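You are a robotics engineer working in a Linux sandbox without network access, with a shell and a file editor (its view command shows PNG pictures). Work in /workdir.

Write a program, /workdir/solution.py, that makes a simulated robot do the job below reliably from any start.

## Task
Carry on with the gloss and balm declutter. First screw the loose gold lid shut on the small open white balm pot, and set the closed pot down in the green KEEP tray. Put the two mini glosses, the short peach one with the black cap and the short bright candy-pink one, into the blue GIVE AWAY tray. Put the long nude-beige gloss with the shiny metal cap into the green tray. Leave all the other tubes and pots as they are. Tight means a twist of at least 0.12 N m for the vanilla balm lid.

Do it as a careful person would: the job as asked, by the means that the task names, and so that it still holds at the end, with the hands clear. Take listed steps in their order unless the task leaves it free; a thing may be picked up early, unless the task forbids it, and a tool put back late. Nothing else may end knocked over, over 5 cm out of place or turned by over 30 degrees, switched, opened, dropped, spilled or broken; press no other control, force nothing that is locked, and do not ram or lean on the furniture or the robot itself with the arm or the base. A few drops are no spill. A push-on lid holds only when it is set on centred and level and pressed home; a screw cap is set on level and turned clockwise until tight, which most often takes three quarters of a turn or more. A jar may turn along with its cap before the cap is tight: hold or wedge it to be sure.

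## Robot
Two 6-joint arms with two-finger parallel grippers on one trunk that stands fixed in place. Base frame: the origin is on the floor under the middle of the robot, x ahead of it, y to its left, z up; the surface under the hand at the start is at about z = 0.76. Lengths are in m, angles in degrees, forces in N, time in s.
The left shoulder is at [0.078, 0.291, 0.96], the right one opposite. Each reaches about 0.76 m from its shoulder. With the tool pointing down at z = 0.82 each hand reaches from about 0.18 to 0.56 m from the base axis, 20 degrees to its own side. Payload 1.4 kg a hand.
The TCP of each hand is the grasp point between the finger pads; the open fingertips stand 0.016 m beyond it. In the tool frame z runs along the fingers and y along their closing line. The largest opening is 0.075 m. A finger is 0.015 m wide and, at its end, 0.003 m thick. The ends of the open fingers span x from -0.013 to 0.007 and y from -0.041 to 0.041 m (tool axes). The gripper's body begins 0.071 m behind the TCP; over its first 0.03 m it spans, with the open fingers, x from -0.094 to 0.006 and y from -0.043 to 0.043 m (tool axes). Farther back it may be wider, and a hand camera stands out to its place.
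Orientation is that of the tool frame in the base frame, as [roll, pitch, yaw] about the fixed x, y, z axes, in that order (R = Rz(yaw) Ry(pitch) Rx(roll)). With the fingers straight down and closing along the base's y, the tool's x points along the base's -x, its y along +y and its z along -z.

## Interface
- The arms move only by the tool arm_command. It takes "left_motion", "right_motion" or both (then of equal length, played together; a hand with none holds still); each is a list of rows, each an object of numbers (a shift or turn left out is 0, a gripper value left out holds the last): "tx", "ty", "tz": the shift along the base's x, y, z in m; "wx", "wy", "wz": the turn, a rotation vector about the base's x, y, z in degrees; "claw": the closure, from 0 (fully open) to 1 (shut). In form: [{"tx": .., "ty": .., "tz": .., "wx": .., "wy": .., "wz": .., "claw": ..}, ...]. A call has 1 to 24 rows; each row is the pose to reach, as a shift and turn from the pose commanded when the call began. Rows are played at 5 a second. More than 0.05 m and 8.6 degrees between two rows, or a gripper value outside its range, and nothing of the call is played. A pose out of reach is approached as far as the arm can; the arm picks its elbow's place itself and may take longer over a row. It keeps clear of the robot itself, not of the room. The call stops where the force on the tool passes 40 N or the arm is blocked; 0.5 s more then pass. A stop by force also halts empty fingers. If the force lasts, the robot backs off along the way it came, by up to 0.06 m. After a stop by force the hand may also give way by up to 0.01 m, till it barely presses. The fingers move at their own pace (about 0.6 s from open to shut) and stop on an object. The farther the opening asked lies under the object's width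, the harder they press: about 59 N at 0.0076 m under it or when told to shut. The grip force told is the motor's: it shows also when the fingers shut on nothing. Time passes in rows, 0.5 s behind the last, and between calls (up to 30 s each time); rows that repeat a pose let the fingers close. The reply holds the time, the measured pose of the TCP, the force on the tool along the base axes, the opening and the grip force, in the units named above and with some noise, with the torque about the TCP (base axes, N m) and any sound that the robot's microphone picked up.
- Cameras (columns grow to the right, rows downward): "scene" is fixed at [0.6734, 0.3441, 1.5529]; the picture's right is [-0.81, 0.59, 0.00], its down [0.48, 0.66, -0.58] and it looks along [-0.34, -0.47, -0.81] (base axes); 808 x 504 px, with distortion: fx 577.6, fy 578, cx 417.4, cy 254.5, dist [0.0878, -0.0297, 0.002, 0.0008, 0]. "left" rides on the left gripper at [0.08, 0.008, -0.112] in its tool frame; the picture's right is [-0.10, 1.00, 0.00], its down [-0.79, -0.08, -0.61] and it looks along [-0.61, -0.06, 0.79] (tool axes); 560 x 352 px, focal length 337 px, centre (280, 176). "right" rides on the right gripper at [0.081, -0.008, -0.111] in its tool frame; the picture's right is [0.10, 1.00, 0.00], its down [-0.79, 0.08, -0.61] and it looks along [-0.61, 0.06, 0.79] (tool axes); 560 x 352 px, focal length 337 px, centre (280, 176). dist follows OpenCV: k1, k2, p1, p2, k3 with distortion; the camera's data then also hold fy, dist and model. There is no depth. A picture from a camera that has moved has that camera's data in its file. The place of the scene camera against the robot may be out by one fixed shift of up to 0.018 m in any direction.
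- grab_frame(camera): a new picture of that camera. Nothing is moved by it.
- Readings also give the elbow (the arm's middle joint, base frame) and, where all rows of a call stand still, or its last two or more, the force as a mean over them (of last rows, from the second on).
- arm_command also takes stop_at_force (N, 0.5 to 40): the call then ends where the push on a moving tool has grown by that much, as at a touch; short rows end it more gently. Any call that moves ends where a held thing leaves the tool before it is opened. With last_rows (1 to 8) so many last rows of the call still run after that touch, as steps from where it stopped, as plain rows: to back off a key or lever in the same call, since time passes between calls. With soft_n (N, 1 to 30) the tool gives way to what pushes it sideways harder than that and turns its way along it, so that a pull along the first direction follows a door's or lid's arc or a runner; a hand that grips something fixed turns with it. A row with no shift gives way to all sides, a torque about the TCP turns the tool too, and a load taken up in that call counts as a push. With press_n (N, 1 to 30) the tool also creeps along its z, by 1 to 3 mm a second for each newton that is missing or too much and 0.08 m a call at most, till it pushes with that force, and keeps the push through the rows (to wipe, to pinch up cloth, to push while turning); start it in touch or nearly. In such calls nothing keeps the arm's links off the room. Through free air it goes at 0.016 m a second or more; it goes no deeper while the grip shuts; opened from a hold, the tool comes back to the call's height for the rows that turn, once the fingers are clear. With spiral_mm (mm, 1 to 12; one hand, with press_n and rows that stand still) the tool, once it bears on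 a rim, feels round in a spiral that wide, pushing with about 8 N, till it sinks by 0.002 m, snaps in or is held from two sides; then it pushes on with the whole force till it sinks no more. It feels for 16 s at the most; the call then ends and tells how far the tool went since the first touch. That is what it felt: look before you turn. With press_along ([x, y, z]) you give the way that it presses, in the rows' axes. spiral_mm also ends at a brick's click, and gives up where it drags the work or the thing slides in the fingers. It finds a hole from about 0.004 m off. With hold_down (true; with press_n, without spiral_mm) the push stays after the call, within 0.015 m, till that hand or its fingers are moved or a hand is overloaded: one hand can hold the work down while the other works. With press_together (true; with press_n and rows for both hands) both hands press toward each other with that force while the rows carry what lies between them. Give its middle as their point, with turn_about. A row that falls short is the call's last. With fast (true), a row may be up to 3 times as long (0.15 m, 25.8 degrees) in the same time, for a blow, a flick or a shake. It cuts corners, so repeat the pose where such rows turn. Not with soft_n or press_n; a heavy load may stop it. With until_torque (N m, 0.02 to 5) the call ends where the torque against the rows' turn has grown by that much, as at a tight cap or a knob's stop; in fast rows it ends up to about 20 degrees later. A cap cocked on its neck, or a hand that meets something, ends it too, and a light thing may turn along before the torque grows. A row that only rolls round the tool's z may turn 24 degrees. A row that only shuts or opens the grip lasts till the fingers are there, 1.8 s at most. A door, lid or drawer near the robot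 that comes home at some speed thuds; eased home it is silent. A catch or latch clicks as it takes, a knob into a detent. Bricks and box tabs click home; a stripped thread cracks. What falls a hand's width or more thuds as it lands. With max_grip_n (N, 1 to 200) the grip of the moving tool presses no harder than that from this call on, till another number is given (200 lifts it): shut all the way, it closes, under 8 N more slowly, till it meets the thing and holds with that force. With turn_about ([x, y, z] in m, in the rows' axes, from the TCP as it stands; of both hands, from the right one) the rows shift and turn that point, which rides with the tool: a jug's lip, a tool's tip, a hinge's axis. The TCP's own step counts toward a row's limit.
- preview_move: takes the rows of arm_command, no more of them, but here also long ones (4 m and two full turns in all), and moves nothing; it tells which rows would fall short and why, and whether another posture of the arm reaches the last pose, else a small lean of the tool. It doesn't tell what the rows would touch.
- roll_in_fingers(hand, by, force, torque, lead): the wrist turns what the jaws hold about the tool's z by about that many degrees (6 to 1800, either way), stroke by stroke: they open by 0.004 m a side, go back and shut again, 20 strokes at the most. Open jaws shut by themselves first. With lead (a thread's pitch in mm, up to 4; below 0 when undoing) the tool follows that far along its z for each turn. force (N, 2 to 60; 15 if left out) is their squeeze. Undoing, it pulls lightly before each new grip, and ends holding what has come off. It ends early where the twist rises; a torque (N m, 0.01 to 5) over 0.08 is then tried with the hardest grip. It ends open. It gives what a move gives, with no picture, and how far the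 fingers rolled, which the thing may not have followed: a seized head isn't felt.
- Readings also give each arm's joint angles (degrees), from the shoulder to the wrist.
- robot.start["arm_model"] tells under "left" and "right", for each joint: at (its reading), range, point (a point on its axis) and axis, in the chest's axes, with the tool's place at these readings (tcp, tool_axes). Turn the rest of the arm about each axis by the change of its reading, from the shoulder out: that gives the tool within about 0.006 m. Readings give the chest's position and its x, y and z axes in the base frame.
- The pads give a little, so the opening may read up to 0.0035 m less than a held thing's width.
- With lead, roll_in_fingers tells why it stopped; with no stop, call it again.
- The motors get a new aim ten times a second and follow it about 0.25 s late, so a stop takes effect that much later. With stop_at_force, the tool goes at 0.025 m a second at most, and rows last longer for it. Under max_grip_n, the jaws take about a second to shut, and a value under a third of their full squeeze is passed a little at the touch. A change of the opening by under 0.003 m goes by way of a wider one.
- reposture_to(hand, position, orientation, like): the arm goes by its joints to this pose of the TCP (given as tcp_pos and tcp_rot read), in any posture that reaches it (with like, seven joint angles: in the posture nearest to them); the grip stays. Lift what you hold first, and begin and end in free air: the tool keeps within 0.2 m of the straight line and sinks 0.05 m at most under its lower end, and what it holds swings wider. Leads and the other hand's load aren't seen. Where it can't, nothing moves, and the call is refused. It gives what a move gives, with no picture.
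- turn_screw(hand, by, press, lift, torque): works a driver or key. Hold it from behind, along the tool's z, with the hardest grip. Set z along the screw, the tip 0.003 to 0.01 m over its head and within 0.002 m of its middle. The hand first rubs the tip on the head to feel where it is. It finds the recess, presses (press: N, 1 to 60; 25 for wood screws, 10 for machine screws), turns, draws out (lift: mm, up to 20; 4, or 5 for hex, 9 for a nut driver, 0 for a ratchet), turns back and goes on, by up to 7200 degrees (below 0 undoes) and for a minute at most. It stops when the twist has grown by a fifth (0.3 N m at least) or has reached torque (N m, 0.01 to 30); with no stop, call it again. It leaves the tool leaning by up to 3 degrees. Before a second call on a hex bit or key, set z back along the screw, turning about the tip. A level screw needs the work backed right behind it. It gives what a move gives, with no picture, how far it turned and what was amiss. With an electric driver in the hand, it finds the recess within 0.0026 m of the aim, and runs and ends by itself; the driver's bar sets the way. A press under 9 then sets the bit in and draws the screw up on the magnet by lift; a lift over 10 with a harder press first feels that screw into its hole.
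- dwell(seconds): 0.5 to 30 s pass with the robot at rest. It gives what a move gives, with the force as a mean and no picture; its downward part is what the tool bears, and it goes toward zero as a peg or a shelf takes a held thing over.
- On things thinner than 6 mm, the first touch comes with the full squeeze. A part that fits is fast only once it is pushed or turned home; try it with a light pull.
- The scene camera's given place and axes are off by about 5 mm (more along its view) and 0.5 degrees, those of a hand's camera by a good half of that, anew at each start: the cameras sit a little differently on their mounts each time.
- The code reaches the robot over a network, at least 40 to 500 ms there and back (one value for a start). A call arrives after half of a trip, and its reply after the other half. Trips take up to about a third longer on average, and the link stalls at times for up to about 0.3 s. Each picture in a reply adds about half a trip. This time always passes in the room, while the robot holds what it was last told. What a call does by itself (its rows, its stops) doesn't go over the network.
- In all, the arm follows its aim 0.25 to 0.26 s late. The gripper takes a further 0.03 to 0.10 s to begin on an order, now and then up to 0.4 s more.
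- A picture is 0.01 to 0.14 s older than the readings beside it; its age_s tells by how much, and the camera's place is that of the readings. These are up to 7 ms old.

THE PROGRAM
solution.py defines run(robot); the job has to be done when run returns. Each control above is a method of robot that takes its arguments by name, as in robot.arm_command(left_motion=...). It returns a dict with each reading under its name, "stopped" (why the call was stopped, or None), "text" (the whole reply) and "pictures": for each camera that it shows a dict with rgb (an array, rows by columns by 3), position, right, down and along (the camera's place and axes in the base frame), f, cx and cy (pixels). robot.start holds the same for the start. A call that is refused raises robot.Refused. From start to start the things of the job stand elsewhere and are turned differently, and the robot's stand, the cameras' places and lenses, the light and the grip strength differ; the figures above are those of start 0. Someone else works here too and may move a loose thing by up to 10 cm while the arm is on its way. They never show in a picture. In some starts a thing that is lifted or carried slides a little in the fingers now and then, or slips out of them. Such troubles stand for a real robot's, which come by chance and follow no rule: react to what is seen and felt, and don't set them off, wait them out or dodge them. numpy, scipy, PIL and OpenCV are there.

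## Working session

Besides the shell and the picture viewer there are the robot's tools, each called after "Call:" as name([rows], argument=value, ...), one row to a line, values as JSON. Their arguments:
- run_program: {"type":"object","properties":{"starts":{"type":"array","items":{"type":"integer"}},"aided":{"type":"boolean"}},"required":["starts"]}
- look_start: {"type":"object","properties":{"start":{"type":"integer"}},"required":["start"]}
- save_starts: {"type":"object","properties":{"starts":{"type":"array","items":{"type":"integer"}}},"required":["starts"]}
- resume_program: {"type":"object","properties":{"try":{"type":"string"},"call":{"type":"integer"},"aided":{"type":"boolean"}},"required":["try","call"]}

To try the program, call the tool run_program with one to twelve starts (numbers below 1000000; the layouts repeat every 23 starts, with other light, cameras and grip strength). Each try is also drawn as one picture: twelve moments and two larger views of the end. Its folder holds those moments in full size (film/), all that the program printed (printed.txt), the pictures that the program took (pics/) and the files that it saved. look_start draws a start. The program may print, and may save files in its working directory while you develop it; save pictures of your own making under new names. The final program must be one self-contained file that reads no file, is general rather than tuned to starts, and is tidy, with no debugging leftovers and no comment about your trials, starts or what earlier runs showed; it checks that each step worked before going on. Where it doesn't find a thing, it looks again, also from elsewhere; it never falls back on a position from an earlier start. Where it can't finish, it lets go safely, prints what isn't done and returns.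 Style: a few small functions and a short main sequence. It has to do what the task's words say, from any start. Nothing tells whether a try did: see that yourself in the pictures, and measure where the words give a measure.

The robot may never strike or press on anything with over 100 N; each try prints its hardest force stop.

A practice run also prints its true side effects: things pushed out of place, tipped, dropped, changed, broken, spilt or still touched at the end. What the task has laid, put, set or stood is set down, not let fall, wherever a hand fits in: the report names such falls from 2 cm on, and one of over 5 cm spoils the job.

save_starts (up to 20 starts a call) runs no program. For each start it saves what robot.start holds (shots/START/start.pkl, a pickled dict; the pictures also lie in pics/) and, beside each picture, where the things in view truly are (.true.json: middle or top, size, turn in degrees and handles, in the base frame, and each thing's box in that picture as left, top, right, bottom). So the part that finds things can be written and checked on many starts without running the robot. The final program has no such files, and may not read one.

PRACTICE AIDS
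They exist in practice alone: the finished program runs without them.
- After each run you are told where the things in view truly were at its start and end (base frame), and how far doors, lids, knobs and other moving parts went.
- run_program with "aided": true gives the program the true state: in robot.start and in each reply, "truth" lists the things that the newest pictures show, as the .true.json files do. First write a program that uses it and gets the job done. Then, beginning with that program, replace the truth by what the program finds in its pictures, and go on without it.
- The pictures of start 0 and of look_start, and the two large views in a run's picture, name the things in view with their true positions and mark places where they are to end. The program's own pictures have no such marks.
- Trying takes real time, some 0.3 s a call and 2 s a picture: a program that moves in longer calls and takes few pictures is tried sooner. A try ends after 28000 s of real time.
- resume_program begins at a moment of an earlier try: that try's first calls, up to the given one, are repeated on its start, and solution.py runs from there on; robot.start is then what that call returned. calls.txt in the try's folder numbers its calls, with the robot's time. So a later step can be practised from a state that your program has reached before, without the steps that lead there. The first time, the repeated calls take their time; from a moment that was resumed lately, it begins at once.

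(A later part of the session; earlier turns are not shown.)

View /workdir/tmp/m.png

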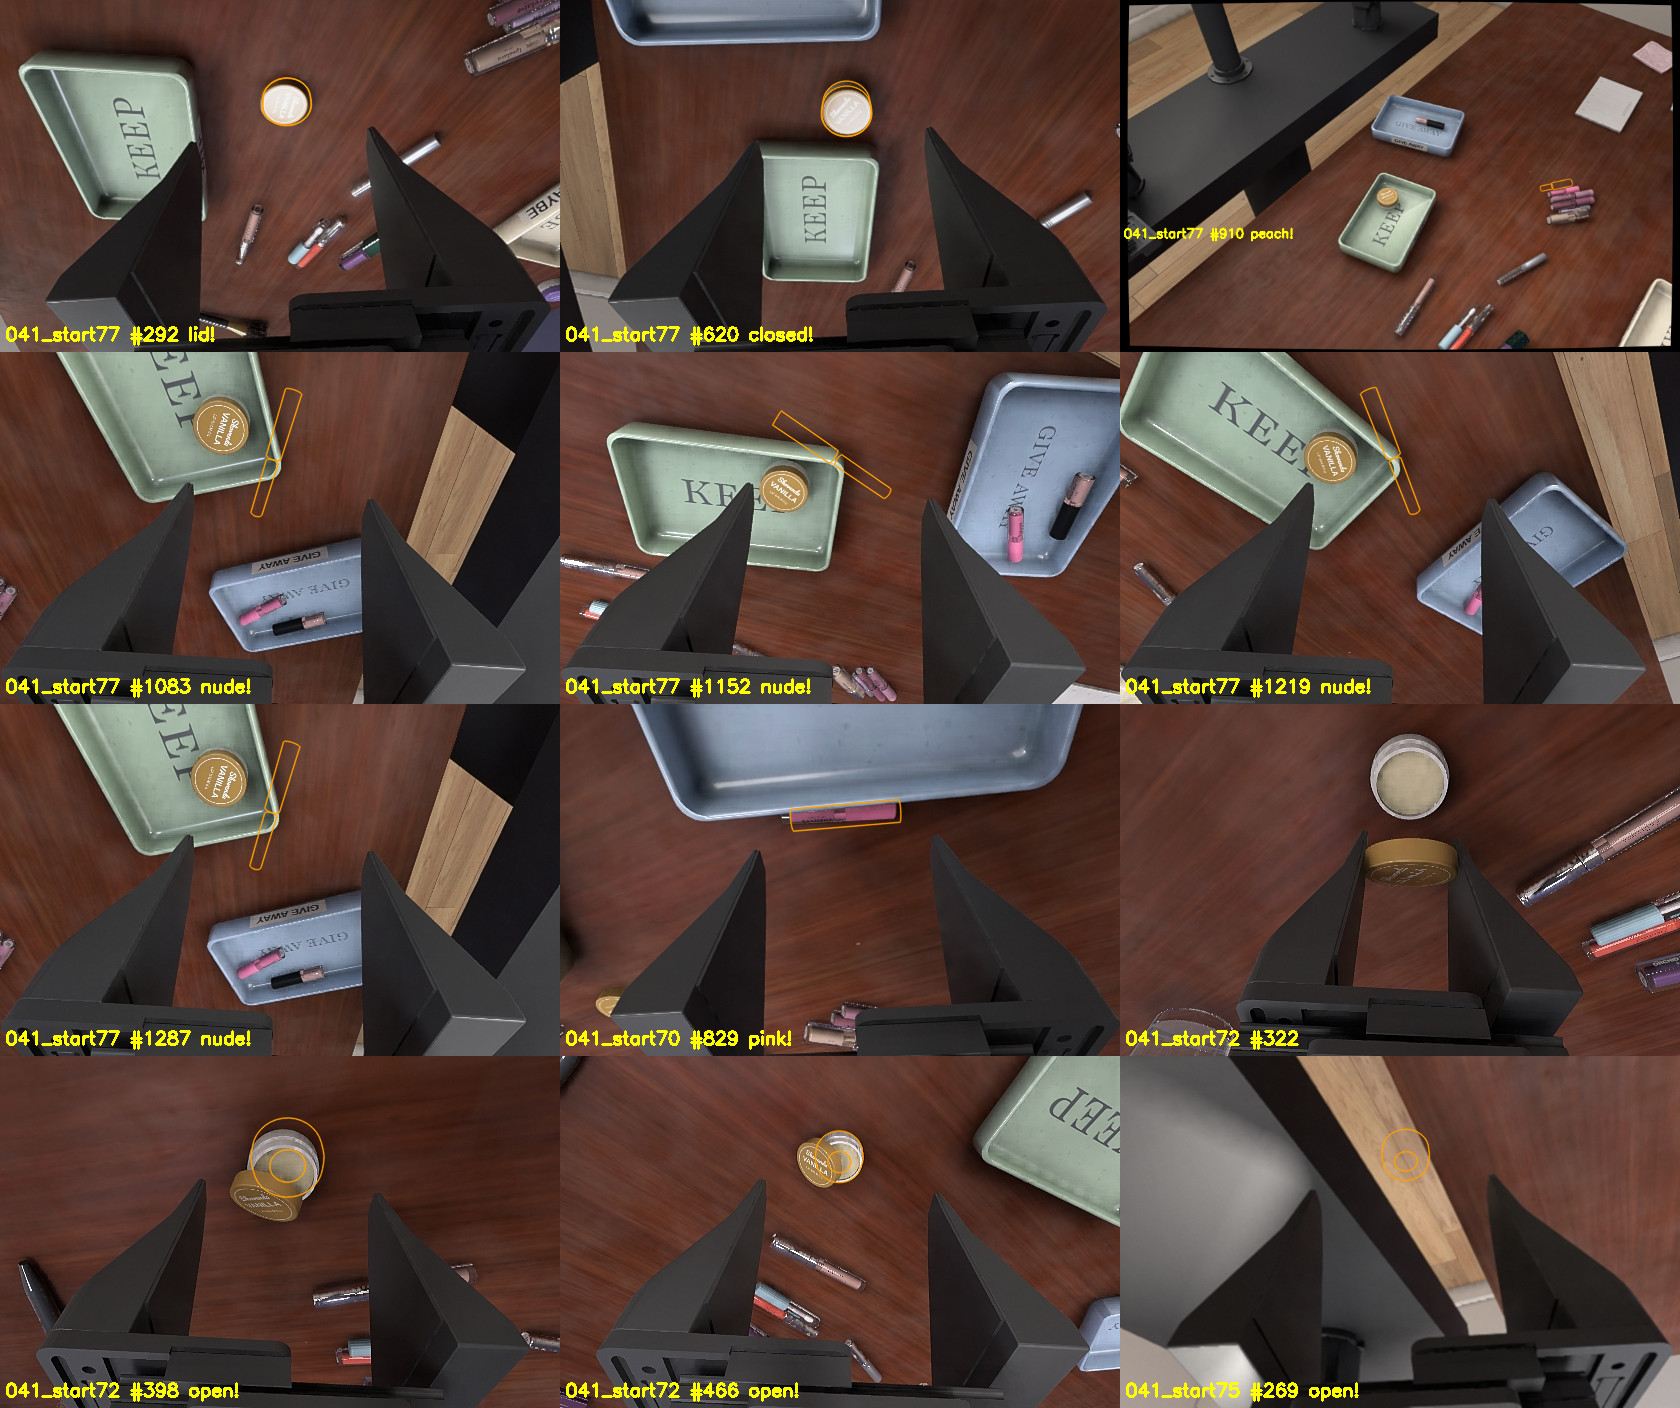

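```bash
cd /workdir && wc -l src/*.py && cat src/00_head.py src/10_arm.py src/20_view.py
```

```text
   83 src/00_head.py
  246 src/10_arm.py
   91 src/20_view.py
  106 src/30_calib.py
  142 src/40_things.py
  236 src/50_handling.py
  125 src/60_lid.py
   44 src/70_main.py
 1073 total
"""Gloss and balm declutter.

Each arm first measures its own errors from the wood grain that its hand camera sees.
Every thing is then found by colour and shape, looked at from close by, gripped with the
fingertips and carried low over the table. Lengths are in m and angles in degrees.
"""
from contextlib import suppress
from dataclasses import dataclass
from functools import cached_property
from itertools import chain, combinations, product
from typing import NamedTuple

import cv2
import numpy as np
from scipy.ndimage import map_coordinates
from scipy.optimize import least_squares, minimize
from scipy.spatial.transform import Rotation

TABLE = 0.76
UP = np.array([0.0, 0.0, 1.0])


class Setback(Exception):
    """A step did not work and may be tried again."""


class Overload(Setback):
    """The arm has stopped at its force limit."""


# ---------------------------------------------------------------- geometry

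def turn(vector):
    return cv2.Rodrigues(np.radians(np.asarray(vector, float)))[0]


def pose(position, rotation=np.eye(3)):
    result = np.eye(4)
    result[:3, :3], result[:3, 3] = rotation, position
    return result


def gap(goal, start):
    """Shift and turn, in base axes, that lead from one pose to another."""
    spin = Rotation.from_matrix(goal[:3, :3] @ start[:3, :3].T).as_rotvec(degrees=True)
    return np.r_[goal[:3, 3] - start[:3, 3], spin]


def moved(start, shift, spin=(0, 0, 0)):
    return pose(start[:3, 3] + shift, turn(spin) @ start[:3, :3])


def lifted(start, z):
    return moved(start, UP * (z - start[2, 3]))


def transform(matrix, points):
    """Apply a pose, a homography or a camera matrix to rows of points."""
    result = points @ matrix[:, :-1].T + matrix[:, -1]
    return result[..., :-1] / result[..., -1:]


def hand(position, yaw, lean, roll=0.0):
    """Pose of fingertips that point down, leaning out towards the heading yaw."""
    return pose(position, turn(UP * yaw) @ turn([roll, 0, 0]) @ turn([0, 180 - lean, 0]))


def heading(vector):
    return np.degrees(np.arctan2(vector[1], vector[0]))


def nearest(angle, target, period):
    return target + (angle - target + period / 2) % period - period / 2


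def apart(first, second):
    return np.linalg.norm(first[:2, 3] - second[:2, 3])


def along(angle):
    return np.array([np.cos(np.radians(angle)), np.sin(np.radians(angle)), 0.0])


# ---------------------------------------------------------------- arms

OPENING = 0.075
TIP = pose([0.003, 0, 0.016])
JOINTS = [0, 1, 3, 4, 5, 6]
CRUISE = TABLE + 0.045
LEAST_ELBOW = 26  # a straighter arm sways
MARGIN = np.array([2, 2, 3.5, 1.5, 2, 2])
STIFFNESS = np.radians([80, 80, 80, 10, 10, 10])
DEAD_BAND = np.array([0.17, 0.7, 0.45, 0.3, 0.3, 0.28])
SHOULDER_LAG = 9.4  # with more, the arm counts as blocked
BACKLASH = np.array([0.14, 0.02, 0.02, 0.02, 0.08, 0.05])
# Spread of the errors: joint zeros, sag under weight, base height and tilt, camera mount.
ERROR_SPREAD = np.r_[0.01, 1, 1, 2, 2, 2, 0.01, 1, 1, 3, 3, 0.01, 0.003, 0.5, 0.5, [0.003] * 3, [0.4] * 3]


class Arm:
    """One arm, steered by the true pose of the point between its fingertips."""

    def __init__(self, robot, side):
        model = robot.start["arm_model"][side]
        chest = pose(robot.start["chest position"], np.transpose(robot.start["chest axes"]))
        self.robot, self.side = robot, side
        self.sign = 1 if side == "left" else -1
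        self.zero = np.array(model["at"])[JOINTS]
        self.limits = np.array(model["range"])[JOINTS].T
        self.limits[0, 2] = LEAST_ELBOW
        self.pivots = transform(chest, np.array(model["point"])[JOINTS])
        self.axes = np.array(model["axis"])[JOINTS] @ chest[:3, :3].T
        self.home = chest @ pose(model["tcp"], Rotation.from_matrix(np.transpose(model["tool_axes"])).as_matrix())
        self.error = np.zeros(len(ERROR_SPREAD))
        self.q, self.aim, self.slack = self.zero, self.zero, np.zeros(6)
        self.load, self.origin, self.parked, self.woods = None, None, False, []
        self.habit = 0  # the yaw that the hand prefers, from the arm's own bearing
        self.read(robot.start)

    def read(self, reply):
        q = np.array(reply[self.side + "_joint angles"])[JOINTS]
        angles = Rotation.from_euler("xyz", reply[self.side + "_tcp_rot"], degrees=True)
        self.tcp = pose(reply[self.side + "_tcp_pos"], angles.as_matrix())
        self.slack = np.clip(self.slack + q - self.q, -BACKLASH, BACKLASH)
        self.q, self.reply, self.width = q, reply, reply[self.side + "_width"]

    def chain(self, q):
        """Pose of the TCP as the motors read it, and the fingertips' motion per degree."""
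        frame, pivots, axes = np.eye(4), [], []
        for pivot, axis, angle in zip(self.pivots, self.axes, q - self.zero):
            pivots.append(transform(frame, pivot))
            axes.append(frame[:3, :3] @ axis)
            rotation = turn(axis * angle)
            frame = frame @ pose(pivot - rotation @ pivot, rotation)
        tcp = frame @ self.home
        levers = np.cross(axes, (tcp @ TIP)[:3, 3] - np.array(pivots))
        return tcp, np.vstack([np.radians(levers.T), np.transpose(axes)])

    def true_angles(self, q):
        """Joint angles with the errors of their zeros and the sag under the hand's weight."""
        tcp, jacobian = self.chain(q)
        centre = tcp[:3, :3] @ [-0.045, 0, -0.14]
        weight = np.degrees(jacobian[2]) + np.cross(jacobian[3:].T, centre)[:, 2]
        return q + self.error[:6] + self.error[6:12] * weight

    def correction(self, q, slack):
        """Transform from where the hand is read to where it truly is."""
        tilt = turn([*self.error[13:15], 0])
        base = pose(self.pivots[0] - tilt @ self.pivots[0] + UP * self.error[12], tilt)
        return base @ self.chain(self.true_angles(q) - slack)[0] @ np.linalg.inv(self.chain(q)[0])

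    def tip(self):
        return self.correction(self.q, self.slack) @ self.tcp @ TIP

    def bears(self):
        """Whether the hand presses on something below it."""
        return self.reply[self.side + "_force"][2] > 9

    def solve(self, goal, q, margin=1.0):
        """Joint angles that bring the fingertips to a pose, or None if it is out of reach."""
        rounding = np.linalg.inv(self.chain(self.q)[0]) @ self.tcp
        low, high = self.limits[0] + margin * MARGIN, self.limits[1] - margin * MARGIN
        for _ in range(20):
            tcp, jacobian = self.chain(q)
            miss = gap(goal, self.correction(q, self.slack) @ tcp @ rounding @ TIP)
            if np.abs(miss[:3]).max() < 5e-5 and np.abs(miss[3:]).max() < 0.02:
                return q
            step = np.linalg.lstsq(jacobian, miss, rcond=None)[0]
            q = np.clip(q + step / max(1, np.abs(step).max() / 25), low, high)
        return None

    def effort(self, goal):
        """How awkward it is to come to a pose from above, by the hand's tilt and twist and the elbow's straightness."""
        q = self.solve(lifted(goal, max(goal[2, 3], CRUISE)), self.zero, margin=2)
        if q is None:
            return np.inf
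        tilt, twist = np.degrees(np.arccos(-goal[2, 2].clip(-1, 1))), abs(q[5] - self.sign * self.habit)
        return tilt + 2 * max(0, tilt - 32) + 0.8 * max(0, 56 - q[2]) + 2 * max(0, 45 - q[2]) + 0.06 * twist

    def bearing(self, place):
        return heading(place[:2, 3] - self.pivots[0, :2])

    def distance(self, place):
        return apart(place, pose(self.pivots[0]))

    def send(self, aims, opening=None, **options):
        """Command a row for each set of joint angles."""
        start = self.chain(self.aim)[0]
        rows = [dict(zip(["tx", "ty", "tz", "wx", "wy", "wz"], gap(self.chain(aim)[0], start).tolist())) for aim in aims]
        if opening is not None:
            rows = [dict(row, claw=float(np.clip(1 - opening / OPENING, 0, 1))) for row in rows]
        try:
            self.read(self.robot.arm_command(**{self.side + "_motion": rows}, **options))
        except self.robot.Refused as refusal:
            raise Setback(refusal) from refusal
        self.aim, self.parked = aims[-1], False
        trouble = self.reply["stopped"] or next((key for key in self.reply if "out of reach" in key), None)
        if trouble:
            self.relax()
            raise (Overload if "force" in trouble else Setback)(trouble)

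    def relax(self):
        """Make the commanded pose the measured one."""
        self.aim = self.q
        with suppress(self.robot.Refused):
            self.read(self.robot.reposture_to(hand=self.side, position=self.reply[self.side + "_tcp_pos"],
                                              orientation=self.reply[self.side + "_tcp_rot"],
                                              like=self.reply[self.side + "_joint angles"]))

    def follow(self, path, **options):
        """Run through joint angles, leading each joint by its friction."""
        start, previous, lead, aims = self.q, self.q, self.aim - self.q, []
        for q, rest in zip(path, np.abs(path[-1] - np.array([self.q] + path[:-1]))):
            wanted = np.where(q > previous, DEAD_BAND, -DEAD_BAND)
            if np.abs(path[-1] - start).max() < 2:
                wanted = np.where((lead / wanted > 1) & (lead / wanted < 2), lead, wanted)
            lead = lead + np.clip(wanted - lead, -0.35, 0.35) * (np.maximum(rest, np.abs(path[-1] - start)) > 0.04)
            aims.append(q + lead)
            previous = q
        self.send(aims, **options)

    def posture(self, tip):
        """Place, yaw, lean and roll of the fingertips, with the yaw on the wrist's own side."""
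        yaw, roll, pitch = Rotation.from_matrix(tip[:3, :3] @ turn([0, 180, 0])).as_euler("ZXY", degrees=True)
        return np.r_[tip[:3, 3], nearest(yaw, self.bearing(tip), 360), -pitch, roll]

    def move(self, goal, step=0.025, **options):
        """Go straight to a pose, easing in and out."""
        start, end, q = self.posture(self.tip()), self.posture(goal), self.solve(goal, self.zero)
        if q is None:
            raise Setback("a pose is out of reach")
        rows = max(np.linalg.norm((end - start)[:3]) / step, (np.abs(q - self.q) / [4, 3, 4, 4.5, 4.5, 4.5]).max(),
                   np.linalg.norm(gap(goal, self.tip())[3:]) / 4.5)
        legs = int(rows / 22) + 1
        count = max(6, int(rows / legs) + 3)
        path = [self.q]
        for share in np.add.outer(range(legs), 0.5 - 0.5 * np.cos(np.pi * np.arange(1, count + 1) / count)).flat:
            x, y, z, *angles = start + (end - start) * share / legs
            path.append(self.solve(hand([x, y, z], *angles), path[-1], margin=0.5))
            if path[-1] is None:
                raise Setback("the way is out of reach")
        for leg in range(legs):
            self.follow(path[1 + leg * count:1 + (leg + 1) * count], **options)

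    def settle(self, goal, sideways=0.0007, upright=0.0012):
        """Creep to a pose against the joints' friction, mostly with the wrist; tell if it got near."""
        def there():
            miss = gap(goal, self.tip())
            return np.linalg.norm(miss[:2]) < sideways and abs(miss[2]) < upright

        weights = 1 / np.array([0.0002, 0.0002, 0.0005, 0.7, 0.7, 0.7])
        for gain in np.geomspace(1, 0.5, 16):
            if there():
                self.rest()
            if there() or self.bears():
                break
            jacobian = self.chain(self.q)[1]
            system = np.vstack([jacobian * weights[:, None], np.diag([10, 20, 8, 2.5, 2.5, 2.5])])
            step = np.linalg.lstsq(system, np.r_[gap(goal, self.tip()) * weights, np.zeros(6)], rcond=None)[0]
            step *= gain * (np.linalg.norm(jacobian[:3] * step, axis=0) > 0.0002)
            step += np.sign(step) * np.maximum(0, 0.55 * gain * DEAD_BAND - np.sign(step) * (self.aim - self.q))
            self.send([self.aim + step * share for share in (0.3, 0.7, 1, 1)])
        return np.linalg.norm(gap(goal, self.tip())[:3]) < 0.003

    def twist(self, angle, force, pull):
        """Turn the grip about the upright while pressing down; tell the torque that then holds the wrist back."""
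        def press(q):
            lags = -np.degrees(self.chain(self.true_angles(q))[1][2]) / STIFFNESS
            return lags * min(force, SHOULDER_LAG / lags[1])

        shares = [0.2, 0.4, 0.6, 0.8, 1, 1]
        self.send([self.aim + (self.q + press(self.q) - self.aim) * share for share in shares])
        start, path = self.tip(), [self.q]
        for share in np.linspace(0, 1, 24)[1:]:
            path.append(self.solve(moved(start, pull * min(1, 3 * share), UP * angle * share), path[-1], margin=0.5))
            if path[-1] is None:
                self.relax()
                raise Setback("the turn is out of reach")
        leads = np.clip(np.diff(path, axis=0) / 0.1, -1, 1) * DEAD_BAND * [1, 0, 1, 1, 1, 1]
        self.send([q + lead + press(q) for q, lead in zip(path[1:], leads)])
        torque = STIFFNESS[5] * (abs(self.aim[5] - self.q[5]) - DEAD_BAND[5])
        self.send([self.aim + (self.q - self.aim) * share for share in shares])
        return torque

    def rise(self):
        if self.tip()[2, 3] < CRUISE - 0.008:
            self.move(lifted(self.tip(), CRUISE), step=0.008)

    def cruise(self, goal, **options):
        """Go to a pose well above the table, drawing the hand in on the way if need be."""
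        self.rise()
        try:
            self.move(goal, **options)
        except Setback as setback:
            if "way is out of reach" not in str(setback):
                raise
            bearing = self.bearing((self.tip() + goal) / 2)
            self.move(lifted(hand(self.pivots[0] + 0.42 * along(bearing), bearing, 15), goal[2, 3]), **options)
            self.move(goal)

    def travel(self, goal, **options):
        """Go to any pose, by way of the cruising height unless it is close by."""
        far = apart(goal, self.tip()) > 0.012 or np.linalg.norm(gap(goal, self.tip())[3:]) > 15
        if far:
            self.cruise(lifted(goal, max(goal[2, 3], CRUISE)), **options)
        if not far or goal[2, 3] < CRUISE - 0.002:
            self.move(goal, step=0.008, **options)

    def park(self):
        if not self.parked:
            self.cruise(hand([0.24, self.sign * 0.40, TABLE + 0.19], 0, 0))
        self.parked = True

    def grip(self, opening, **options):
        self.send([self.aim] * 5, opening, **options)

    def rest(self):
        """Wait till the hand no longer sways."""
        for _ in range(6):
            before = self.tcp
            self.read(self.robot.dwell(seconds=0.5))
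            if np.linalg.norm((self.tcp - before)[:3, 3]) < 0.0004:
                return

    def look(self):
        self.rest()
        return View(self.robot.grab_frame(camera=self.side)["pictures"][self.side], self)


# ---------------------------------------------------------------- pictures

FINGER = np.array([[x, y, z] for z, xs, ys in [(0.017, (-0.005, 0.007), (0, 0.0045)), (-0.06, (-0.06, 0.008), (-0.001, 0.026))]
                   for x in xs for y in ys])
# Middle and spread of each colour's tones: logs of red over green, green over blue and brightness.
COLOURS = {"wood": ([0.0, 0.0, -0.1], [0.10, 0.07, 0.45]),
           "black": ([-0.42, -0.22, -1.0], [0.07, 0.06, 0.38]),
           "white": ([-0.44, -0.19, 0.9], [0.05, 0.05, 0.40]),
           "cream": ([-0.44, -0.06, 1.15], [0.04, 0.04, 0.20]),
           "gold": ([-0.30, 0.16, 0.75], [0.07, 0.11, 0.35]),
           "beige": ([-0.255, -0.19, 0.8], [0.045, 0.035, 0.28]),
           "pearl": ([-0.33, -0.11, 0.8], [0.03, 0.025, 0.25]),
           "candy": ([0.11, -0.45, 0.55], [0.08, 0.06, 0.40]),
           "mauve": ([-0.13, -0.35, 0.3], [0.06, 0.05, 0.35]),
           "green": ([-0.60, -0.13, 0.75], [0.055, 0.045, 0.55]),
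           "blue": ([-0.60, -0.35, 0.65], [0.06, 0.055, 0.60])}


class View:
    """A picture without distortion, and the camera's true place."""

    def __init__(self, picture, arm=None):
        self.lens = np.array([[picture["f"], 0, picture["cx"] - 0.5],
                              [0, picture.get("fy", picture["f"]), picture["cy"] - 0.5], [0, 0, 1]])
        self.rgb = picture["rgb"].astype(np.float32)
        if picture.get("dist") is not None:
            self.rgb = cv2.undistort(self.rgb, self.lens, np.array(picture["dist"], float))
        axes = Rotation.from_matrix(np.transpose([picture["right"], picture["down"], picture["along"]]))
        self.given, self.arm = pose(picture["position"], axes.as_matrix()), arm
        logs = np.log(cv2.GaussianBlur(self.rgb, (0, 0), 0.8) + 4)
        self.raw_tones = np.dstack([logs[..., 0] - logs[..., 1], logs[..., 1] - logs[..., 2], logs.mean(2)])
        self.woods = arm.woods if arm else []
        self.woods.append(np.median(self.raw_tones[(self.raw_tones[..., 0] > 0.3) & (self.raw_tones[..., 2] < 4.9)], axis=0))
        if arm:
            self.q, self.slack, self.tcp, self.width, self.load = arm.q, arm.slack, arm.tcp, arm.width, arm.load
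        self.update()

    def update(self):
        """Place the camera by the arm's present calibration."""
        self.camera = self.given
        if self.arm:
            correction = self.arm.correction(self.q, self.slack)
            self.camera = correction @ self.given @ pose(self.arm.error[15:18], turn(self.arm.error[18:]))
            self.tool = correction @ self.tcp
        self.matrix = self.lens @ np.linalg.inv(self.camera)[:3]

    def project(self, points):
        return transform(self.matrix, points)

    def plane(self, z):
        """Homography from x and y at a height to pixels."""
        return np.c_[self.matrix[:, :2], self.matrix[:, 2] * z + self.matrix[:, 3]]

    def ground(self, pixels, z=TABLE):
        return transform(np.linalg.inv(self.plane(z)), pixels)

    @cached_property
    def tones(self):
        """The pixels' tones against those that the wood has in this camera."""
        return self.raw_tones - np.median(self.woods, axis=0)

    def wood(self):
        return (np.abs(self.tones) < [0.27, 0.22, 0.55]).all(2)

    @cached_property
    def clear(self):
        """Pixels that the gripper and its load do not cover."""
        mask = np.ones(self.rgb.shape[:2], np.float32)
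        if self.arm:
            bodies = [(FINGER + [0, self.width / 2, 0]) * [1, side, 1] for side in (1, -1)]
            for corners in bodies + ([] if self.load is None else [transform(TIP, self.load)]):
                cv2.fillConvexPoly(mask, cv2.convexHull(np.int32(self.project(transform(self.tool, corners)))), 0)
            mask[285:] = 0
        return mask

    @cached_property
    def odds(self):
        odds = {name: (1 + np.sum(((self.tones - np.float32(middle)) / np.float32(spread)) ** 2, axis=2) / 8) ** -6
                for name, (middle, spread) in COLOURS.items()}
        total = sum(odds.values()) + 0.003
        return {name: self.clear * value / total for name, value in odds.items()}

    def share(self, colours):
        """How surely each pixel has one of some colours."""
        return sum(self.odds[name] for name in colours.split())

    def score(self, colours):
        """1 for some colours, 0 for glare and for what is covered, -1 for all else."""
        return self.share(colours) + self.share(colours + " white cream").clip(max=self.clear) - self.clear
```

```bash
cd /workdir && cat src/30_calib.py src/40_things.py
```

```text
# ---------------------------------------------------------------- calibration

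MAP = np.array([[0.001, 0, 0.15], [0, 0.001, -0.55], [0, 0, 1]])
MAP_SIZE = (700, 1100)
JITTER = np.array([0.0004, 0.0004, 0.0002, 0.04, 0.04, 0.07])
FINGER_ENDS = np.array([[0.006, -0.039, 0.016], [0.006, 0.039, 0.016]])
# Ahead, sideways, height of the fingertips, yaw from the arm's own bearing, lean.
SURVEY = [(0.31, 0.24, 0.19, 0, 0), (0.38, 0.08, 0.16, 15, 0), (0.44, 0.26, 0.13, -45, 8),
          (0.52, 0.20, 0.13, 0, 20), (0.58, 0.12, 0.07, -10, 33), (0.52, 0.04, 0.07, 35, 22),
          (0.47, 0.10, 0.08, 80, 3), (0.50, 0.14, 0.06, 10, 12), (0.47, 0.05, 0.07, -50, 10)]


def grain_map(view):
    """The wood grain as seen from straight above, and where it is seen."""
    def flat(image):
        return cv2.warpPerspective(image, warp, MAP_SIZE, flags=cv2.INTER_LINEAR | cv2.WARP_INVERSE_MAP)

    def mean(radius):
        return cv2.GaussianBlur(grey * seen, (0, 0), radius) / (cv2.GaussianBlur(seen, (0, 0), radius) + 1e-6)

    warp = view.plane(TABLE) @ MAP
    grey = flat(cv2.GaussianBlur(np.log(view.rgb.sum(2) + 10), (0, 0), 0.7))
    cells = np.moveaxis(np.indices(MAP_SIZE[::-1])[::-1], 0, 2)
    near = np.linalg.norm(transform(MAP, cells) - view.camera[:2, 3], axis=2) < 1.5 * (view.camera[2, 3] - TABLE)
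    near &= cells @ warp[2, :2] + warp[2, 2] > 0
    seen = np.float32(near & (flat(cv2.erode(np.float32(view.wood()), np.ones((7, 7)))) > 0.99))
    return np.clip((mean(0.9) - mean(4)) * seen, -0.05, 0.05), seen, warp


def match_grain(first, second, half, reach):
    """Rows of a pixel in each of two pictures that show one spot, and a 2 x 2 weight."""
    edge, matches = half + reach, []
    shared = cv2.blur(first[1], (2 * half,) * 2) * cv2.blur(second[1], (2 * half,) * 2)
    for y, x in np.argwhere(shared[edge:-edge:half, edge:-edge:half] > 0.55) * half + edge:
        scores = cv2.matchTemplate(second[0][y - edge:y + edge + 1, x - edge:x + edge + 1],
                                   first[0][y - half:y + half + 1, x - half:x + half + 1], cv2.TM_CCORR_NORMED)
        _, best, _, (i, j) = cv2.minMaxLoc(scores)
        if best < 0.5 or not (0 < i < 2 * reach and 0 < j < 2 * reach):
            continue
        peak = scores[j - 1:j + 2, i - 1:i + 2].astype(float)
        skew = (peak[0, 2] + peak[2, 0] - peak[0, 0] - peak[2, 2]) / 4
        curve = np.array([[2 * best - peak[1, 0] - peak[1, 2], skew], [skew, 2 * best - peak[0, 1] - peak[2, 1]]])
        if np.linalg.eigvalsh(curve)[0] > 0.003:
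            fine = np.linalg.solve(curve, [peak[1, 2] - peak[1, 0], peak[2, 1] - peak[0, 1]]) / 2
            matches.append(np.r_[transform(first[2], np.array([x, y])),
                                 transform(second[2], fine + [x + i - reach, y + j - reach]),
                                 np.linalg.cholesky(curve / (1.05 - best)).T.ravel()])
    return np.reshape(matches, (-1, 8))


def finger_pixels(views):
    """Where the ends of the open fingers stand out against the wood."""
    redness, ends = np.array([view.rgb[..., 0] - view.rgb[..., 1] for view in views]), []
    woods = np.array([view.wood() for view in views])
    for x, y in np.int32(views[0].project(transform(views[0].tool, FINGER_ENDS))):
        clearest = np.argsort(-woods[:, y - 32:y + 25, x - 30:x + 30].sum((1, 2)))[:5]
        window = np.median(redness[clearest, y - 32:y + 40, x - 45:x + 45], axis=0)
        finger, wood = np.percentile(window, [3, 65])
        cover = np.clip(2 * (wood - window) / (wood - finger) - 0.5, 0, 1)
        _, labels, stats, _ = cv2.connectedComponentsWithStats(np.uint8(cover > 0.7))
        cover *= cv2.dilate(np.uint8(labels == 1 + stats[1:, cv2.CC_STAT_AREA].argmax()), np.ones((5, 5)))
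        top = np.interp(3.0, np.maximum.accumulate(cover.sum(1)), np.arange(len(cover)))
        rows = np.exp(-0.5 * (np.arange(len(cover)) - top - 2) ** 2) @ cover
        ends.append([x - 45 + rows @ np.arange(len(rows)) / rows.sum(), y - 32 + top])
    return np.array(ends)


def calibrate(arm, views):
    """Fit the arm's errors so that all pictures agree on the grain and on the fingers."""
    def misfit(scaled):
        error, jitters = np.split(scaled, [len(ERROR_SPREAD)])
        if not np.array_equal(arm.error, error * ERROR_SPREAD):
            arm.error = error * ERROR_SPREAD
            for view in views:
                view.update()
        cameras = np.array([moved(view.camera, jitter[:3], jitter[3:])
                            for view, jitter in zip(views, jitters.reshape(-1, 6) * JITTER)])[owners]
        directions = np.einsum("nkij,nkj->nki", cameras[..., :3, :3], rays)
        spots = cameras[..., :2, 3] + directions[..., :2] * (TABLE - cameras[..., 2:3, 3]) / directions[..., 2:]
        grain = np.einsum("nij,nj->ni", weights, spots[:, 0] - spots[:, 1]).ravel() * 1000 / tolerance
        fingers = np.mean([view.project(transform(view.tool, FINGER_ENDS)) for view in views], axis=0) - ends
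        return np.r_[np.sign(grain) * np.sqrt(np.log1p(grain ** 2)), fingers.ravel() / 0.3, scaled]

    ends, scaled = finger_pixels(views), np.zeros(len(ERROR_SPREAD) + 6 * len(views))
    for half, reach, tolerance in [(26, 20, 2.0), (20, 8, 0.5), (14, 3, 0.2)]:
        maps = [grain_map(view) for view in views]
        found = {pair: match_grain(maps[pair[0]], maps[pair[1]], half, reach)
                 for pair in combinations(range(len(views)), 2)}
        owners = np.repeat(list(found), [len(rows) for rows in found.values()], axis=0)
        matches = np.vstack(list(found.values()))
        rays = np.dstack([matches[:, :4].reshape(-1, 2, 2), np.ones((len(matches), 2))]) @ np.linalg.inv(views[0].lens).T
        weights = matches[:, 4:].reshape(-1, 2, 2)
        scaled = least_squares(misfit, scaled, ftol=1e-3, max_nfev=15, x_scale=30.0).x
        misfit(scaled)


def sweep(arm):
    """Pictures of the table from many sides."""
    views = []
    for x, y, z, yaw, lean in SURVEY:
        place = pose([x, arm.sign * y, TABLE + z])
        arm.cruise(hand(place[:3, 3], arm.bearing(place) + arm.sign * yaw, lean), opening=OPENING)
        views.append(arm.look())
    return views


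# ---------------------------------------------------------------- finding things

HALF_TURN = pose([0, 0, 0], turn(UP * 180))
RING = np.array([along(angle) for angle in range(0, 360, 10)])


def disc(radius, *heights):
    return np.vstack([RING * radius + UP * height for height in heights])


def rod(radius, *ends):
    return np.vstack([RING[::2, [2, 0, 1]] * radius + [end, 0, 0.007] for end in ends])


def slab(length, width, height):
    return RING * 0.012 + np.sign(RING + 1e-6) * [length / 2 - 0.012, width / 2 - 0.012, 0] + UP * height


class Part(NamedTuple):
    """A convex body, with the least shares of it that must have its colours and be in view."""
    colours: str
    corners: np.ndarray
    filled: float = 0.55
    seen: float = 0.7


@dataclass(eq=False)
class Thing:
    name: str
    parts: list
    halo: np.ndarray  # a wider outline, into which the first part's colours do not run on
    turns: tuple = ()  # headings to try against that of a patch; none for what is round
    width: float = 0.0  # between the jaws
    yaw: float = 0.0  # of the hand against the thing's length
    slot: tuple = (0, 0)  # its place in a tray


POT_BODY = np.vstack([disc(0.019, 0, 0.009), disc(0.0175, 0.017)])
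TRAY_BODY = np.vstack([slab(0.160, 0.105, 0), slab(0.170, 0.115, 0.028)])
SHINY = "gold white cream pearl"
LID = Thing("lid", [Part("gold", disc(0.0195, 0, 0.009), 0.2), Part(SHINY, disc(0.0195, 0, 0.009), 0.6)],
            disc(0.028, 0, 0.009), width=0.039)
POT = Thing("open pot", [Part("cream white", POT_BODY, seen=0.35), Part("cream", disc(0.009, 0.016), 0.33, 0)],
            disc(0.027, 0, 0.017), width=0.038)
CLOSED = Thing("closed pot", [Part("gold", disc(0.0195, 0.0105, 0.0195), 0.2), Part(SHINY, disc(0.0192, 0, 0.0195))],
               disc(0.028, 0, 0.0195), width=0.039, slot=(0.036, 0.017))
PEACH = Thing("peach mini gloss", [Part("beige", rod(0.005, -0.029, -0.008)), Part("black", rod(0.0068, -0.005, 0.031), 0.33)],
              rod(0.006, -0.043, 0.033), (0, 180), 0.062, 90, (0.012, 0.018))
PINK = Thing("pink mini gloss", [Part("candy", rod(0.0058, -0.028, 0.028))],
             rod(0.006, -0.042, 0.042), (0,), 0.060, 90, (0.012, 0.018))
NUDE = Thing("nude gloss", [Part("beige", rod(0.005, -0.052, -0.001), seen=0.85),
                            Part("white blue black green", rod(0.006, 0.004, 0.055), 0.33, 0.3)],
             rod(0.006, -0.066, 0.055), (0, 180), 0.014, 0, (0, 0.020))
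KEEP = Thing("green tray", [Part("green", TRAY_BODY, 0.45, 0.15)], slab(0.21, 0.155, 0.014), (0, 60, 120))
GIVE = Thing("blue tray", [Part("blue", TRAY_BODY, 0.45, 0.15)], slab(0.21, 0.155, 0.014), (0, 60, 120))


def covered(sums, pixels):
    """Sum of a score over the convex hull of some pixels, from its sums along the rows."""
    start = cv2.convexHull(np.float32(pixels))[:, 0].astype(float)
    edge = np.roll(start, 1, axis=0) - start
    top, bottom = np.clip([start[:, 1].min(), start[:, 1].max()], 0, len(sums) - 1)
    rows = top + (bottom - top) * (np.arange(48) + 0.5) / 48
    share = (rows[:, None] - start[:, 1]) / (edge[:, 1] + 1e-9)
    columns, hit = start[:, 0] + share * edge[:, 0], (share >= 0) & (share <= 1)
    sides = columns.min(1, where=hit, initial=1e4), columns.max(1, where=hit, initial=-1e4)
    left, right = (map_coordinates(sums, [rows, side - 0.5], order=1, mode="nearest") for side in sides)
    return (right - left).mean() * (bottom - top)


def area(view, place, corners, image=None):
    """Pixels that an outline takes up, or the sum of an image over them."""
    pixels = np.float32(view.project(transform(place, corners)))
    return 1e-6 + (cv2.contourArea(cv2.convexHull(pixels)) if image is None else covered(np.cumsum(image, axis=1), pixels))


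def clutter(view, place, corners):
    """The share of an outline that is not seen to be bare table."""
    return 1 - area(view, place, corners, view.share("wood")) / area(view, place, corners)


def align(view, outlines, place, turning, step):
    """Shift a level pose till its outlines cover the most of their scores."""
    def shifted(x):
        return moved(place, [x[0] * step, x[1] * step, 0], UP * x[2] * 8 if turning else (0, 0, 0))

    def loss(x):
        return -sum(covered(sums, view.project(transform(shifted(x), corners))) for sums, corners in outlines)

    count = 3 if turning else 2
    options = {"initial_simplex": np.eye(count + 1, count) - 0.3, "xatol": 0.015, "fatol": np.inf, "maxfev": 150}
    result = minimize(loss, np.zeros(count), method="Nelder-Mead", options=options)
    return -result.fun, shifted(result.x)


def resembles(view, thing, place, strictness=1.0):
    """Whether enough of a thing is in view there, has its colours and ends where it should."""
    for part in thing.parts:
        whole, seen, filled = (area(view, place, part.corners, image) for image in (None, view.clear, view.share(part.colours)))
        if seen < part.seen * whole or filled < strictness * part.filled * seen - 0.1 * (whole - seen) - 1:
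            return False
    colours, corners = thing.parts[0][:2]
    spilt, around = (area(view, place, thing.halo, image) - area(view, place, corners, image)
                     for image in (view.share(colours), view.clear))
    return spilt < 0.25 * around + 1


def guesses(view, thing, floor):
    """Poses suggested by the patches of a thing's first colours that are about its size."""
    colours, corners = thing.parts[0][:2]
    middle, size = (corners.min(0) + corners.max(0)) / 2, np.ptp(corners[:, 0])
    patches = cv2.morphologyEx(np.uint8(view.share(colours) > 0.5), cv2.MORPH_OPEN, np.ones((3, 3)))
    _, labels, stats, _ = cv2.connectedComponentsWithStats(cv2.morphologyEx(patches, cv2.MORPH_CLOSE, np.ones((7, 7))))
    for label in 1 + np.argsort(-stats[1:, cv2.CC_STAT_AREA])[:25]:
        points = view.ground(np.argwhere(labels == label)[:, ::-1], floor + middle[2])
        centre, (spreads, axes) = points.mean(0), np.linalg.eigh(np.cov(points.T))
        if 0.12 < centre[0] < 0.8 and abs(centre[1]) < 0.52 and 0.35 < np.sqrt(12 * spreads[1]) / size < 1.8:
            for angle in np.add(thing.turns, heading(axes[:, 1])) if thing.turns else [0]:
                yield pose([*centre, floor], turn(UP * angle)) @ pose([-middle[0], 0, 0])


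def lies_in(tray, place):
    return (np.abs((np.linalg.inv(tray) @ place)[:2, 3]) < [0.078, 0.05]).all()


def detect(views, thing, expected=None, tray=None):
    """The pose of a thing where it shows best in some pictures, or None. A tray dulls its colours."""
    best_score, best = 0 if tray is None else -np.inf, None
    for view in views:
        outlines = [(np.cumsum(view.score(part.colours), axis=1), part.corners) for part in thing.parts]
        starts = [] if expected is None else [expected, expected @ HALF_TURN][:1 + (180 in thing.turns)]
        for count, guess in enumerate(chain(starts, guesses(view, thing, TABLE if expected is None else expected[2, 3]))):
            score, place = align(view, outlines, guess, thing.turns, np.ptp(thing.halo[:, 1]) / 12 + 0.002)
            score *= 1.03 if count < len(starts) else 1
            if score > best_score and (resembles(view, thing, place) if tray is None else
                                       lies_in(tray, place) and resembles(view, thing, place, 0.5)):
                best_score, best = score, place
    if best is not None and expected is not None and 180 not in thing.turns and best[:3, 0] @ expected[:3, 0] < 0:
        best = best @ HALF_TURN
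    return best
```

```bash
cd /workdir && cat src/50_handling.py
```

```text
# ---------------------------------------------------------------- handling things

LEANS = range(0, 41, 4)
TRAY_FLOOR = pose(UP * 0.004)
FINGER_ROOM = disc(0.012, 0)
CLOSE_BY = 0.37  # up to here from its shoulder an arm can press with its whole force
TRUNK_ROOM = 0.345  # nearer to the trunk the hand cannot turn freely


class Desk:
    """The two arms, and where each thing was last seen."""

    def __init__(self, robot):
        self.robot, self.places, self.views = robot, {}, []
        self.arms = [Arm(robot, "left"), Arm(robot, "right")]

    def take(self, arm):
        """Clear the table for one arm."""
        for other in self.arms:
            if other is not arm:
                other.park()
        return arm

    def survey(self):
        """Pictures of the whole table, taken anew after any setback."""
        if not self.views:
            for arm in self.arms:
                views = sweep(self.take(arm))
                if not arm.error.any():
                    calibrate(arm, views)
                self.views += views
        return self.views

    def find(self, thing):
        """Roughly where a thing is."""
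        if thing not in self.places:
            place = detect(self.survey(), thing)
            if place is None:
                self.take(None)
                place = detect([View(self.robot.grab_frame(camera="scene")["pictures"]["scene"])], thing)
            self.note(thing, place)
        return self.places[thing]

    def note(self, thing, place):
        if place is None:
            self.places.pop(thing, None)
            raise Setback(f"the {thing.name} is not to be seen")
        inside = thing.width and any(lies_in(self.places[tray], place) for tray in (KEEP, GIVE) if tray in self.places)
        self.places[thing] = lifted(place, TABLE + (TRAY_FLOOR[2, 3] if inside else 0))

    def watch(self, arm, thing, aim, tolerance):
        """Follow a thing with the hand till it lies where the hand was aimed."""
        for _ in range(5):
            place = self.find(thing)
            self.take(arm).travel(aim(place), opening=OPENING if arm.load is None else None)
            view = arm.look()
            self.note(thing, detect([view], thing, place))
            if apart(place, self.places[thing]) < tolerance:
                return view
        raise Setback(f"the {thing.name} does not keep its place")

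    def inspect(self, arm, thing):
        """Look at a thing and its surroundings from above."""
        return self.watch(arm, thing, lambda place: overhead(arm, place), 0.035)

    def nearest_arm(self, *things):
        return min(self.arms, key=lambda arm: max(arm.distance(self.find(thing)) for thing in things))


def overhead(arm, place):
    return min((hand(place[:3, 3], arm.bearing(place) + arm.habit, lean) @ pose([0.04, 0, -0.13]) for lean in range(-8, 33, 8)),
               key=arm.effort)


def grip_pose(thing, place, yaw, lean, roll):
    """Pose of the fingertips round a thing, just clear of what it lies on."""
    if thing.turns:
        yaw = nearest(heading(place[:3, 0]) + thing.yaw, yaw, 180)
    height = 0.0025 + 0.003 * np.sin(np.radians(lean)) + 0.015 * np.sin(np.radians(abs(roll)))
    return hand(place[:3, 3] + UP * height - along(yaw) * (0.002 if thing.yaw else 0), yaw, lean, roll)


def best_grip(arm, thing, place, leans, view=None):
    """Effort, and yaw, lean and roll, of the easiest grip; with a picture, one with room for the fingers."""
    bearing, options = arm.bearing(place), []
    yaws = bearing + np.arange(-90, 91, 15)
    if thing.turns:
        yaws = {nearest(heading(place[:3, 0]) + thing.yaw, bearing + side, 180) for side in (-40, 40)}
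    for yaw, lean, roll in product(yaws, leans, range(-12, 13, 4) if thing is NUDE else [0]):
        effort = arm.effort(grip_pose(thing, place, yaw, lean, roll))
        if view:
            effort += sum(40 * clutter(view, moved(place, along(yaw + side) * (thing.width / 2 + 0.012)), FINGER_ROOM)
                          for side in (-90, 90))
        options.append((effort, (yaw, lean, roll)))
    return min(options)


def end_leans(thing, lean):
    """A tube that is held by its ends may roll on the way; all else must stay level."""
    return LEANS if thing.yaw else [lean]


def plan(arm, thing, start, end, view=None):
    """Effort and grip with which an arm can carry a thing from one place to another."""
    options = []
    for lean in LEANS:
        effort, grip = best_grip(arm, thing, start, [lean], view)
        if np.isfinite(effort):
            effort += best_grip(arm, thing, end, end_leans(thing, lean))[0]
        options.append((effort, grip))
    return min(options)


def end_pose(arm, thing, place, grip):
    """Pose of the fingertips that stands a held thing in a place."""
    return grip_pose(thing, place, *best_grip(arm, thing, place, end_leans(thing, grip[1]))[1])


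def close_jaws(arm, thing, goal):
    """Creep the last bit round a thing and grip it."""
    arm.move(goal, step=0.003)
    if not arm.settle(goal, 0.001):
        raise Setback(f"the fingers do not get round the {thing.name}")
    arm.grip(0)
    if not -0.0042 < arm.width - thing.width < 0.0015:
        raise Setback(f"the fingers missed the {thing.name}")
    arm.origin = arm.tip()


def pick(desk, arm, thing, grip):
    """Take up a thing; tell its pose against the fingertips."""
    def aim(height):
        return lambda place: moved(grip_pose(thing, place, *grip), UP * height)

    desk.watch(arm, thing, aim(0.04), 0.012)
    desk.watch(arm, thing, aim(0.024), 0.005)
    goal = aim(0)(desk.places[thing])
    above = goal @ pose([0, 0, -0.009])
    arm.move(above, step=0.004, opening=thing.width + 0.018)
    arm.settle(above, 0.0012, 0.002)
    close_jaws(arm, thing, goal)
    hold = np.linalg.inv(arm.tip()) @ desk.places.pop(thing)
    arm.load = transform(hold, 1.1 * np.vstack([part.corners for part in thing.parts]))
    arm.rise()
    return hold


def let_go(arm, spare=0.016):
    arm.load = arm.origin = None
    arm.grip(arm.width + spare)


def set_down(arm, goal):
    """Lower what is held till it stands, let go and come away."""
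    above = moved(goal, UP * 0.009)
    arm.travel(above)
    arm.settle(above, 0.002, 0.002)
    if not arm.bears():
        arm.move(goal, step=0.003)
    let_go(arm, 0.012)
    arm.rise()


def room_map(views, vacated):
    """How far round each cell of the map most pictures show the bare table, with one outline counting as bare."""
    def flat(view, image):
        return cv2.warpPerspective(image, view.plane(TABLE) @ MAP, MAP_SIZE, flags=cv2.WARP_INVERSE_MAP)

    bare = np.uint8(sum(flat(view, view.share("wood") - 0.6 * view.clear) for view in views) > 0)
    cv2.fillConvexPoly(bare, cv2.convexHull(np.int32(transform(np.linalg.inv(MAP), vacated[:, :2]))), 1)
    return cv2.distanceTransform(cv2.medianBlur(bare, 5), cv2.DIST_L2, 5) * MAP[0, 0]


def free_spot(desk, thing, workers, carriers):
    """A bare place on the table that some arms can all reach, and where one of some others has room to work."""
    def cost(spot):
        column, row = np.int32(transform(np.linalg.inv(MAP), spot[:2, 3]))
        spare = room[row, column] - thing.halo.max()
        near, far = min(arm.distance(spot) for arm in workers), max(arm.distance(spot) for arm in carriers)
        shortfalls = [0.02 - spare, 0.045 - spare, far - 0.5, near - CLOSE_BY, 0.31 - near]
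        return np.maximum(0, shortfalls) @ [50, 6, 20, 14, 3] + apart(spot, place)

    place = desk.find(thing)
    room = room_map(desk.survey(), transform(place, thing.halo * 1.2))
    cells = product(np.arange(0.26, 0.56, 0.01), np.arange(-0.36, 0.361, 0.01))
    return min((pose([x, y, TABLE], place[:3, :3]) for x, y in cells if np.hypot(x, y) > TRUNK_ROOM), key=cost)


def bring_near(desk, thing, arm, workers):
    """Carry a thing into an arm's reach and towards one of some workers; tell whether it had to be moved."""
    carrier = min(desk.arms, key=lambda other: best_grip(other, thing, desk.find(thing), LEANS)[0] + 25 * (other is not arm))
    spot = free_spot(desk, thing, workers, [carrier, arm])
    if apart(spot, desk.places[thing]) < 0.015:
        return False
    if apart(spot, desk.places[thing]) > 0.06:
        desk.take(carrier).travel(overhead(carrier, spot), opening=OPENING)
        if clutter(carrier.look(), spot, disc(thing.halo.max() + 0.015, 0)) > 0.2:
            raise Setback("the chosen spot is no longer free")
    view = desk.inspect(carrier, thing)
    effort, grip = plan(carrier, thing, desk.places[thing], spot, view)
    if not np.isfinite(effort):
        raise Setback(f"the {thing.name} is out of reach")
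    pick(desk, carrier, thing, grip)
    set_down(carrier, end_pose(carrier, thing, spot, grip))
    desk.note(thing, spot)
    return True


def slot_in(view, tray, thing):
    """The emptier of a thing's two places in a tray, in the tray's axes."""
    slot = TRAY_FLOOR @ pose([*thing.slot, 0])
    outline = slab(np.ptp(thing.halo[:, 0]), max(0.04, np.ptp(thing.halo[:, 1])), 0)
    contents = view.share("beige pearl candy mauve gold cream black")
    return min(slot, HALF_TURN @ slot, key=lambda slot: area(view, tray @ slot, outline, contents))


def stow(desk, thing, tray):
    """Bring a thing one carry nearer to its tray; tell whether it already lies in there."""
    arm = desk.nearest_arm(tray)
    view = desk.inspect(arm, tray)
    if detect([view], thing, desk.places.get(thing), desk.places[tray]) is not None:
        return True
    slot = slot_in(view, desk.places[tray], thing)
    arm = min(desk.arms, key=lambda arm: plan(arm, thing, desk.find(thing), desk.places[tray] @ slot)[0])
    view = desk.inspect(arm, thing)
    effort, grip = plan(arm, thing, desk.places[thing], desk.places[tray] @ slot, view)
    if not np.isfinite(effort):
        bring_near(desk, thing, desk.nearest_arm(tray), [desk.nearest_arm(tray)])
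        return False
    pick(desk, arm, thing, grip)
    desk.watch(arm, tray, lambda place: lifted(end_pose(arm, thing, place @ slot, grip), CRUISE), 0.015)
    set_down(arm, end_pose(arm, thing, desk.places[tray] @ slot, grip))
    desk.note(thing, desk.places[tray] @ slot)
    return False
```

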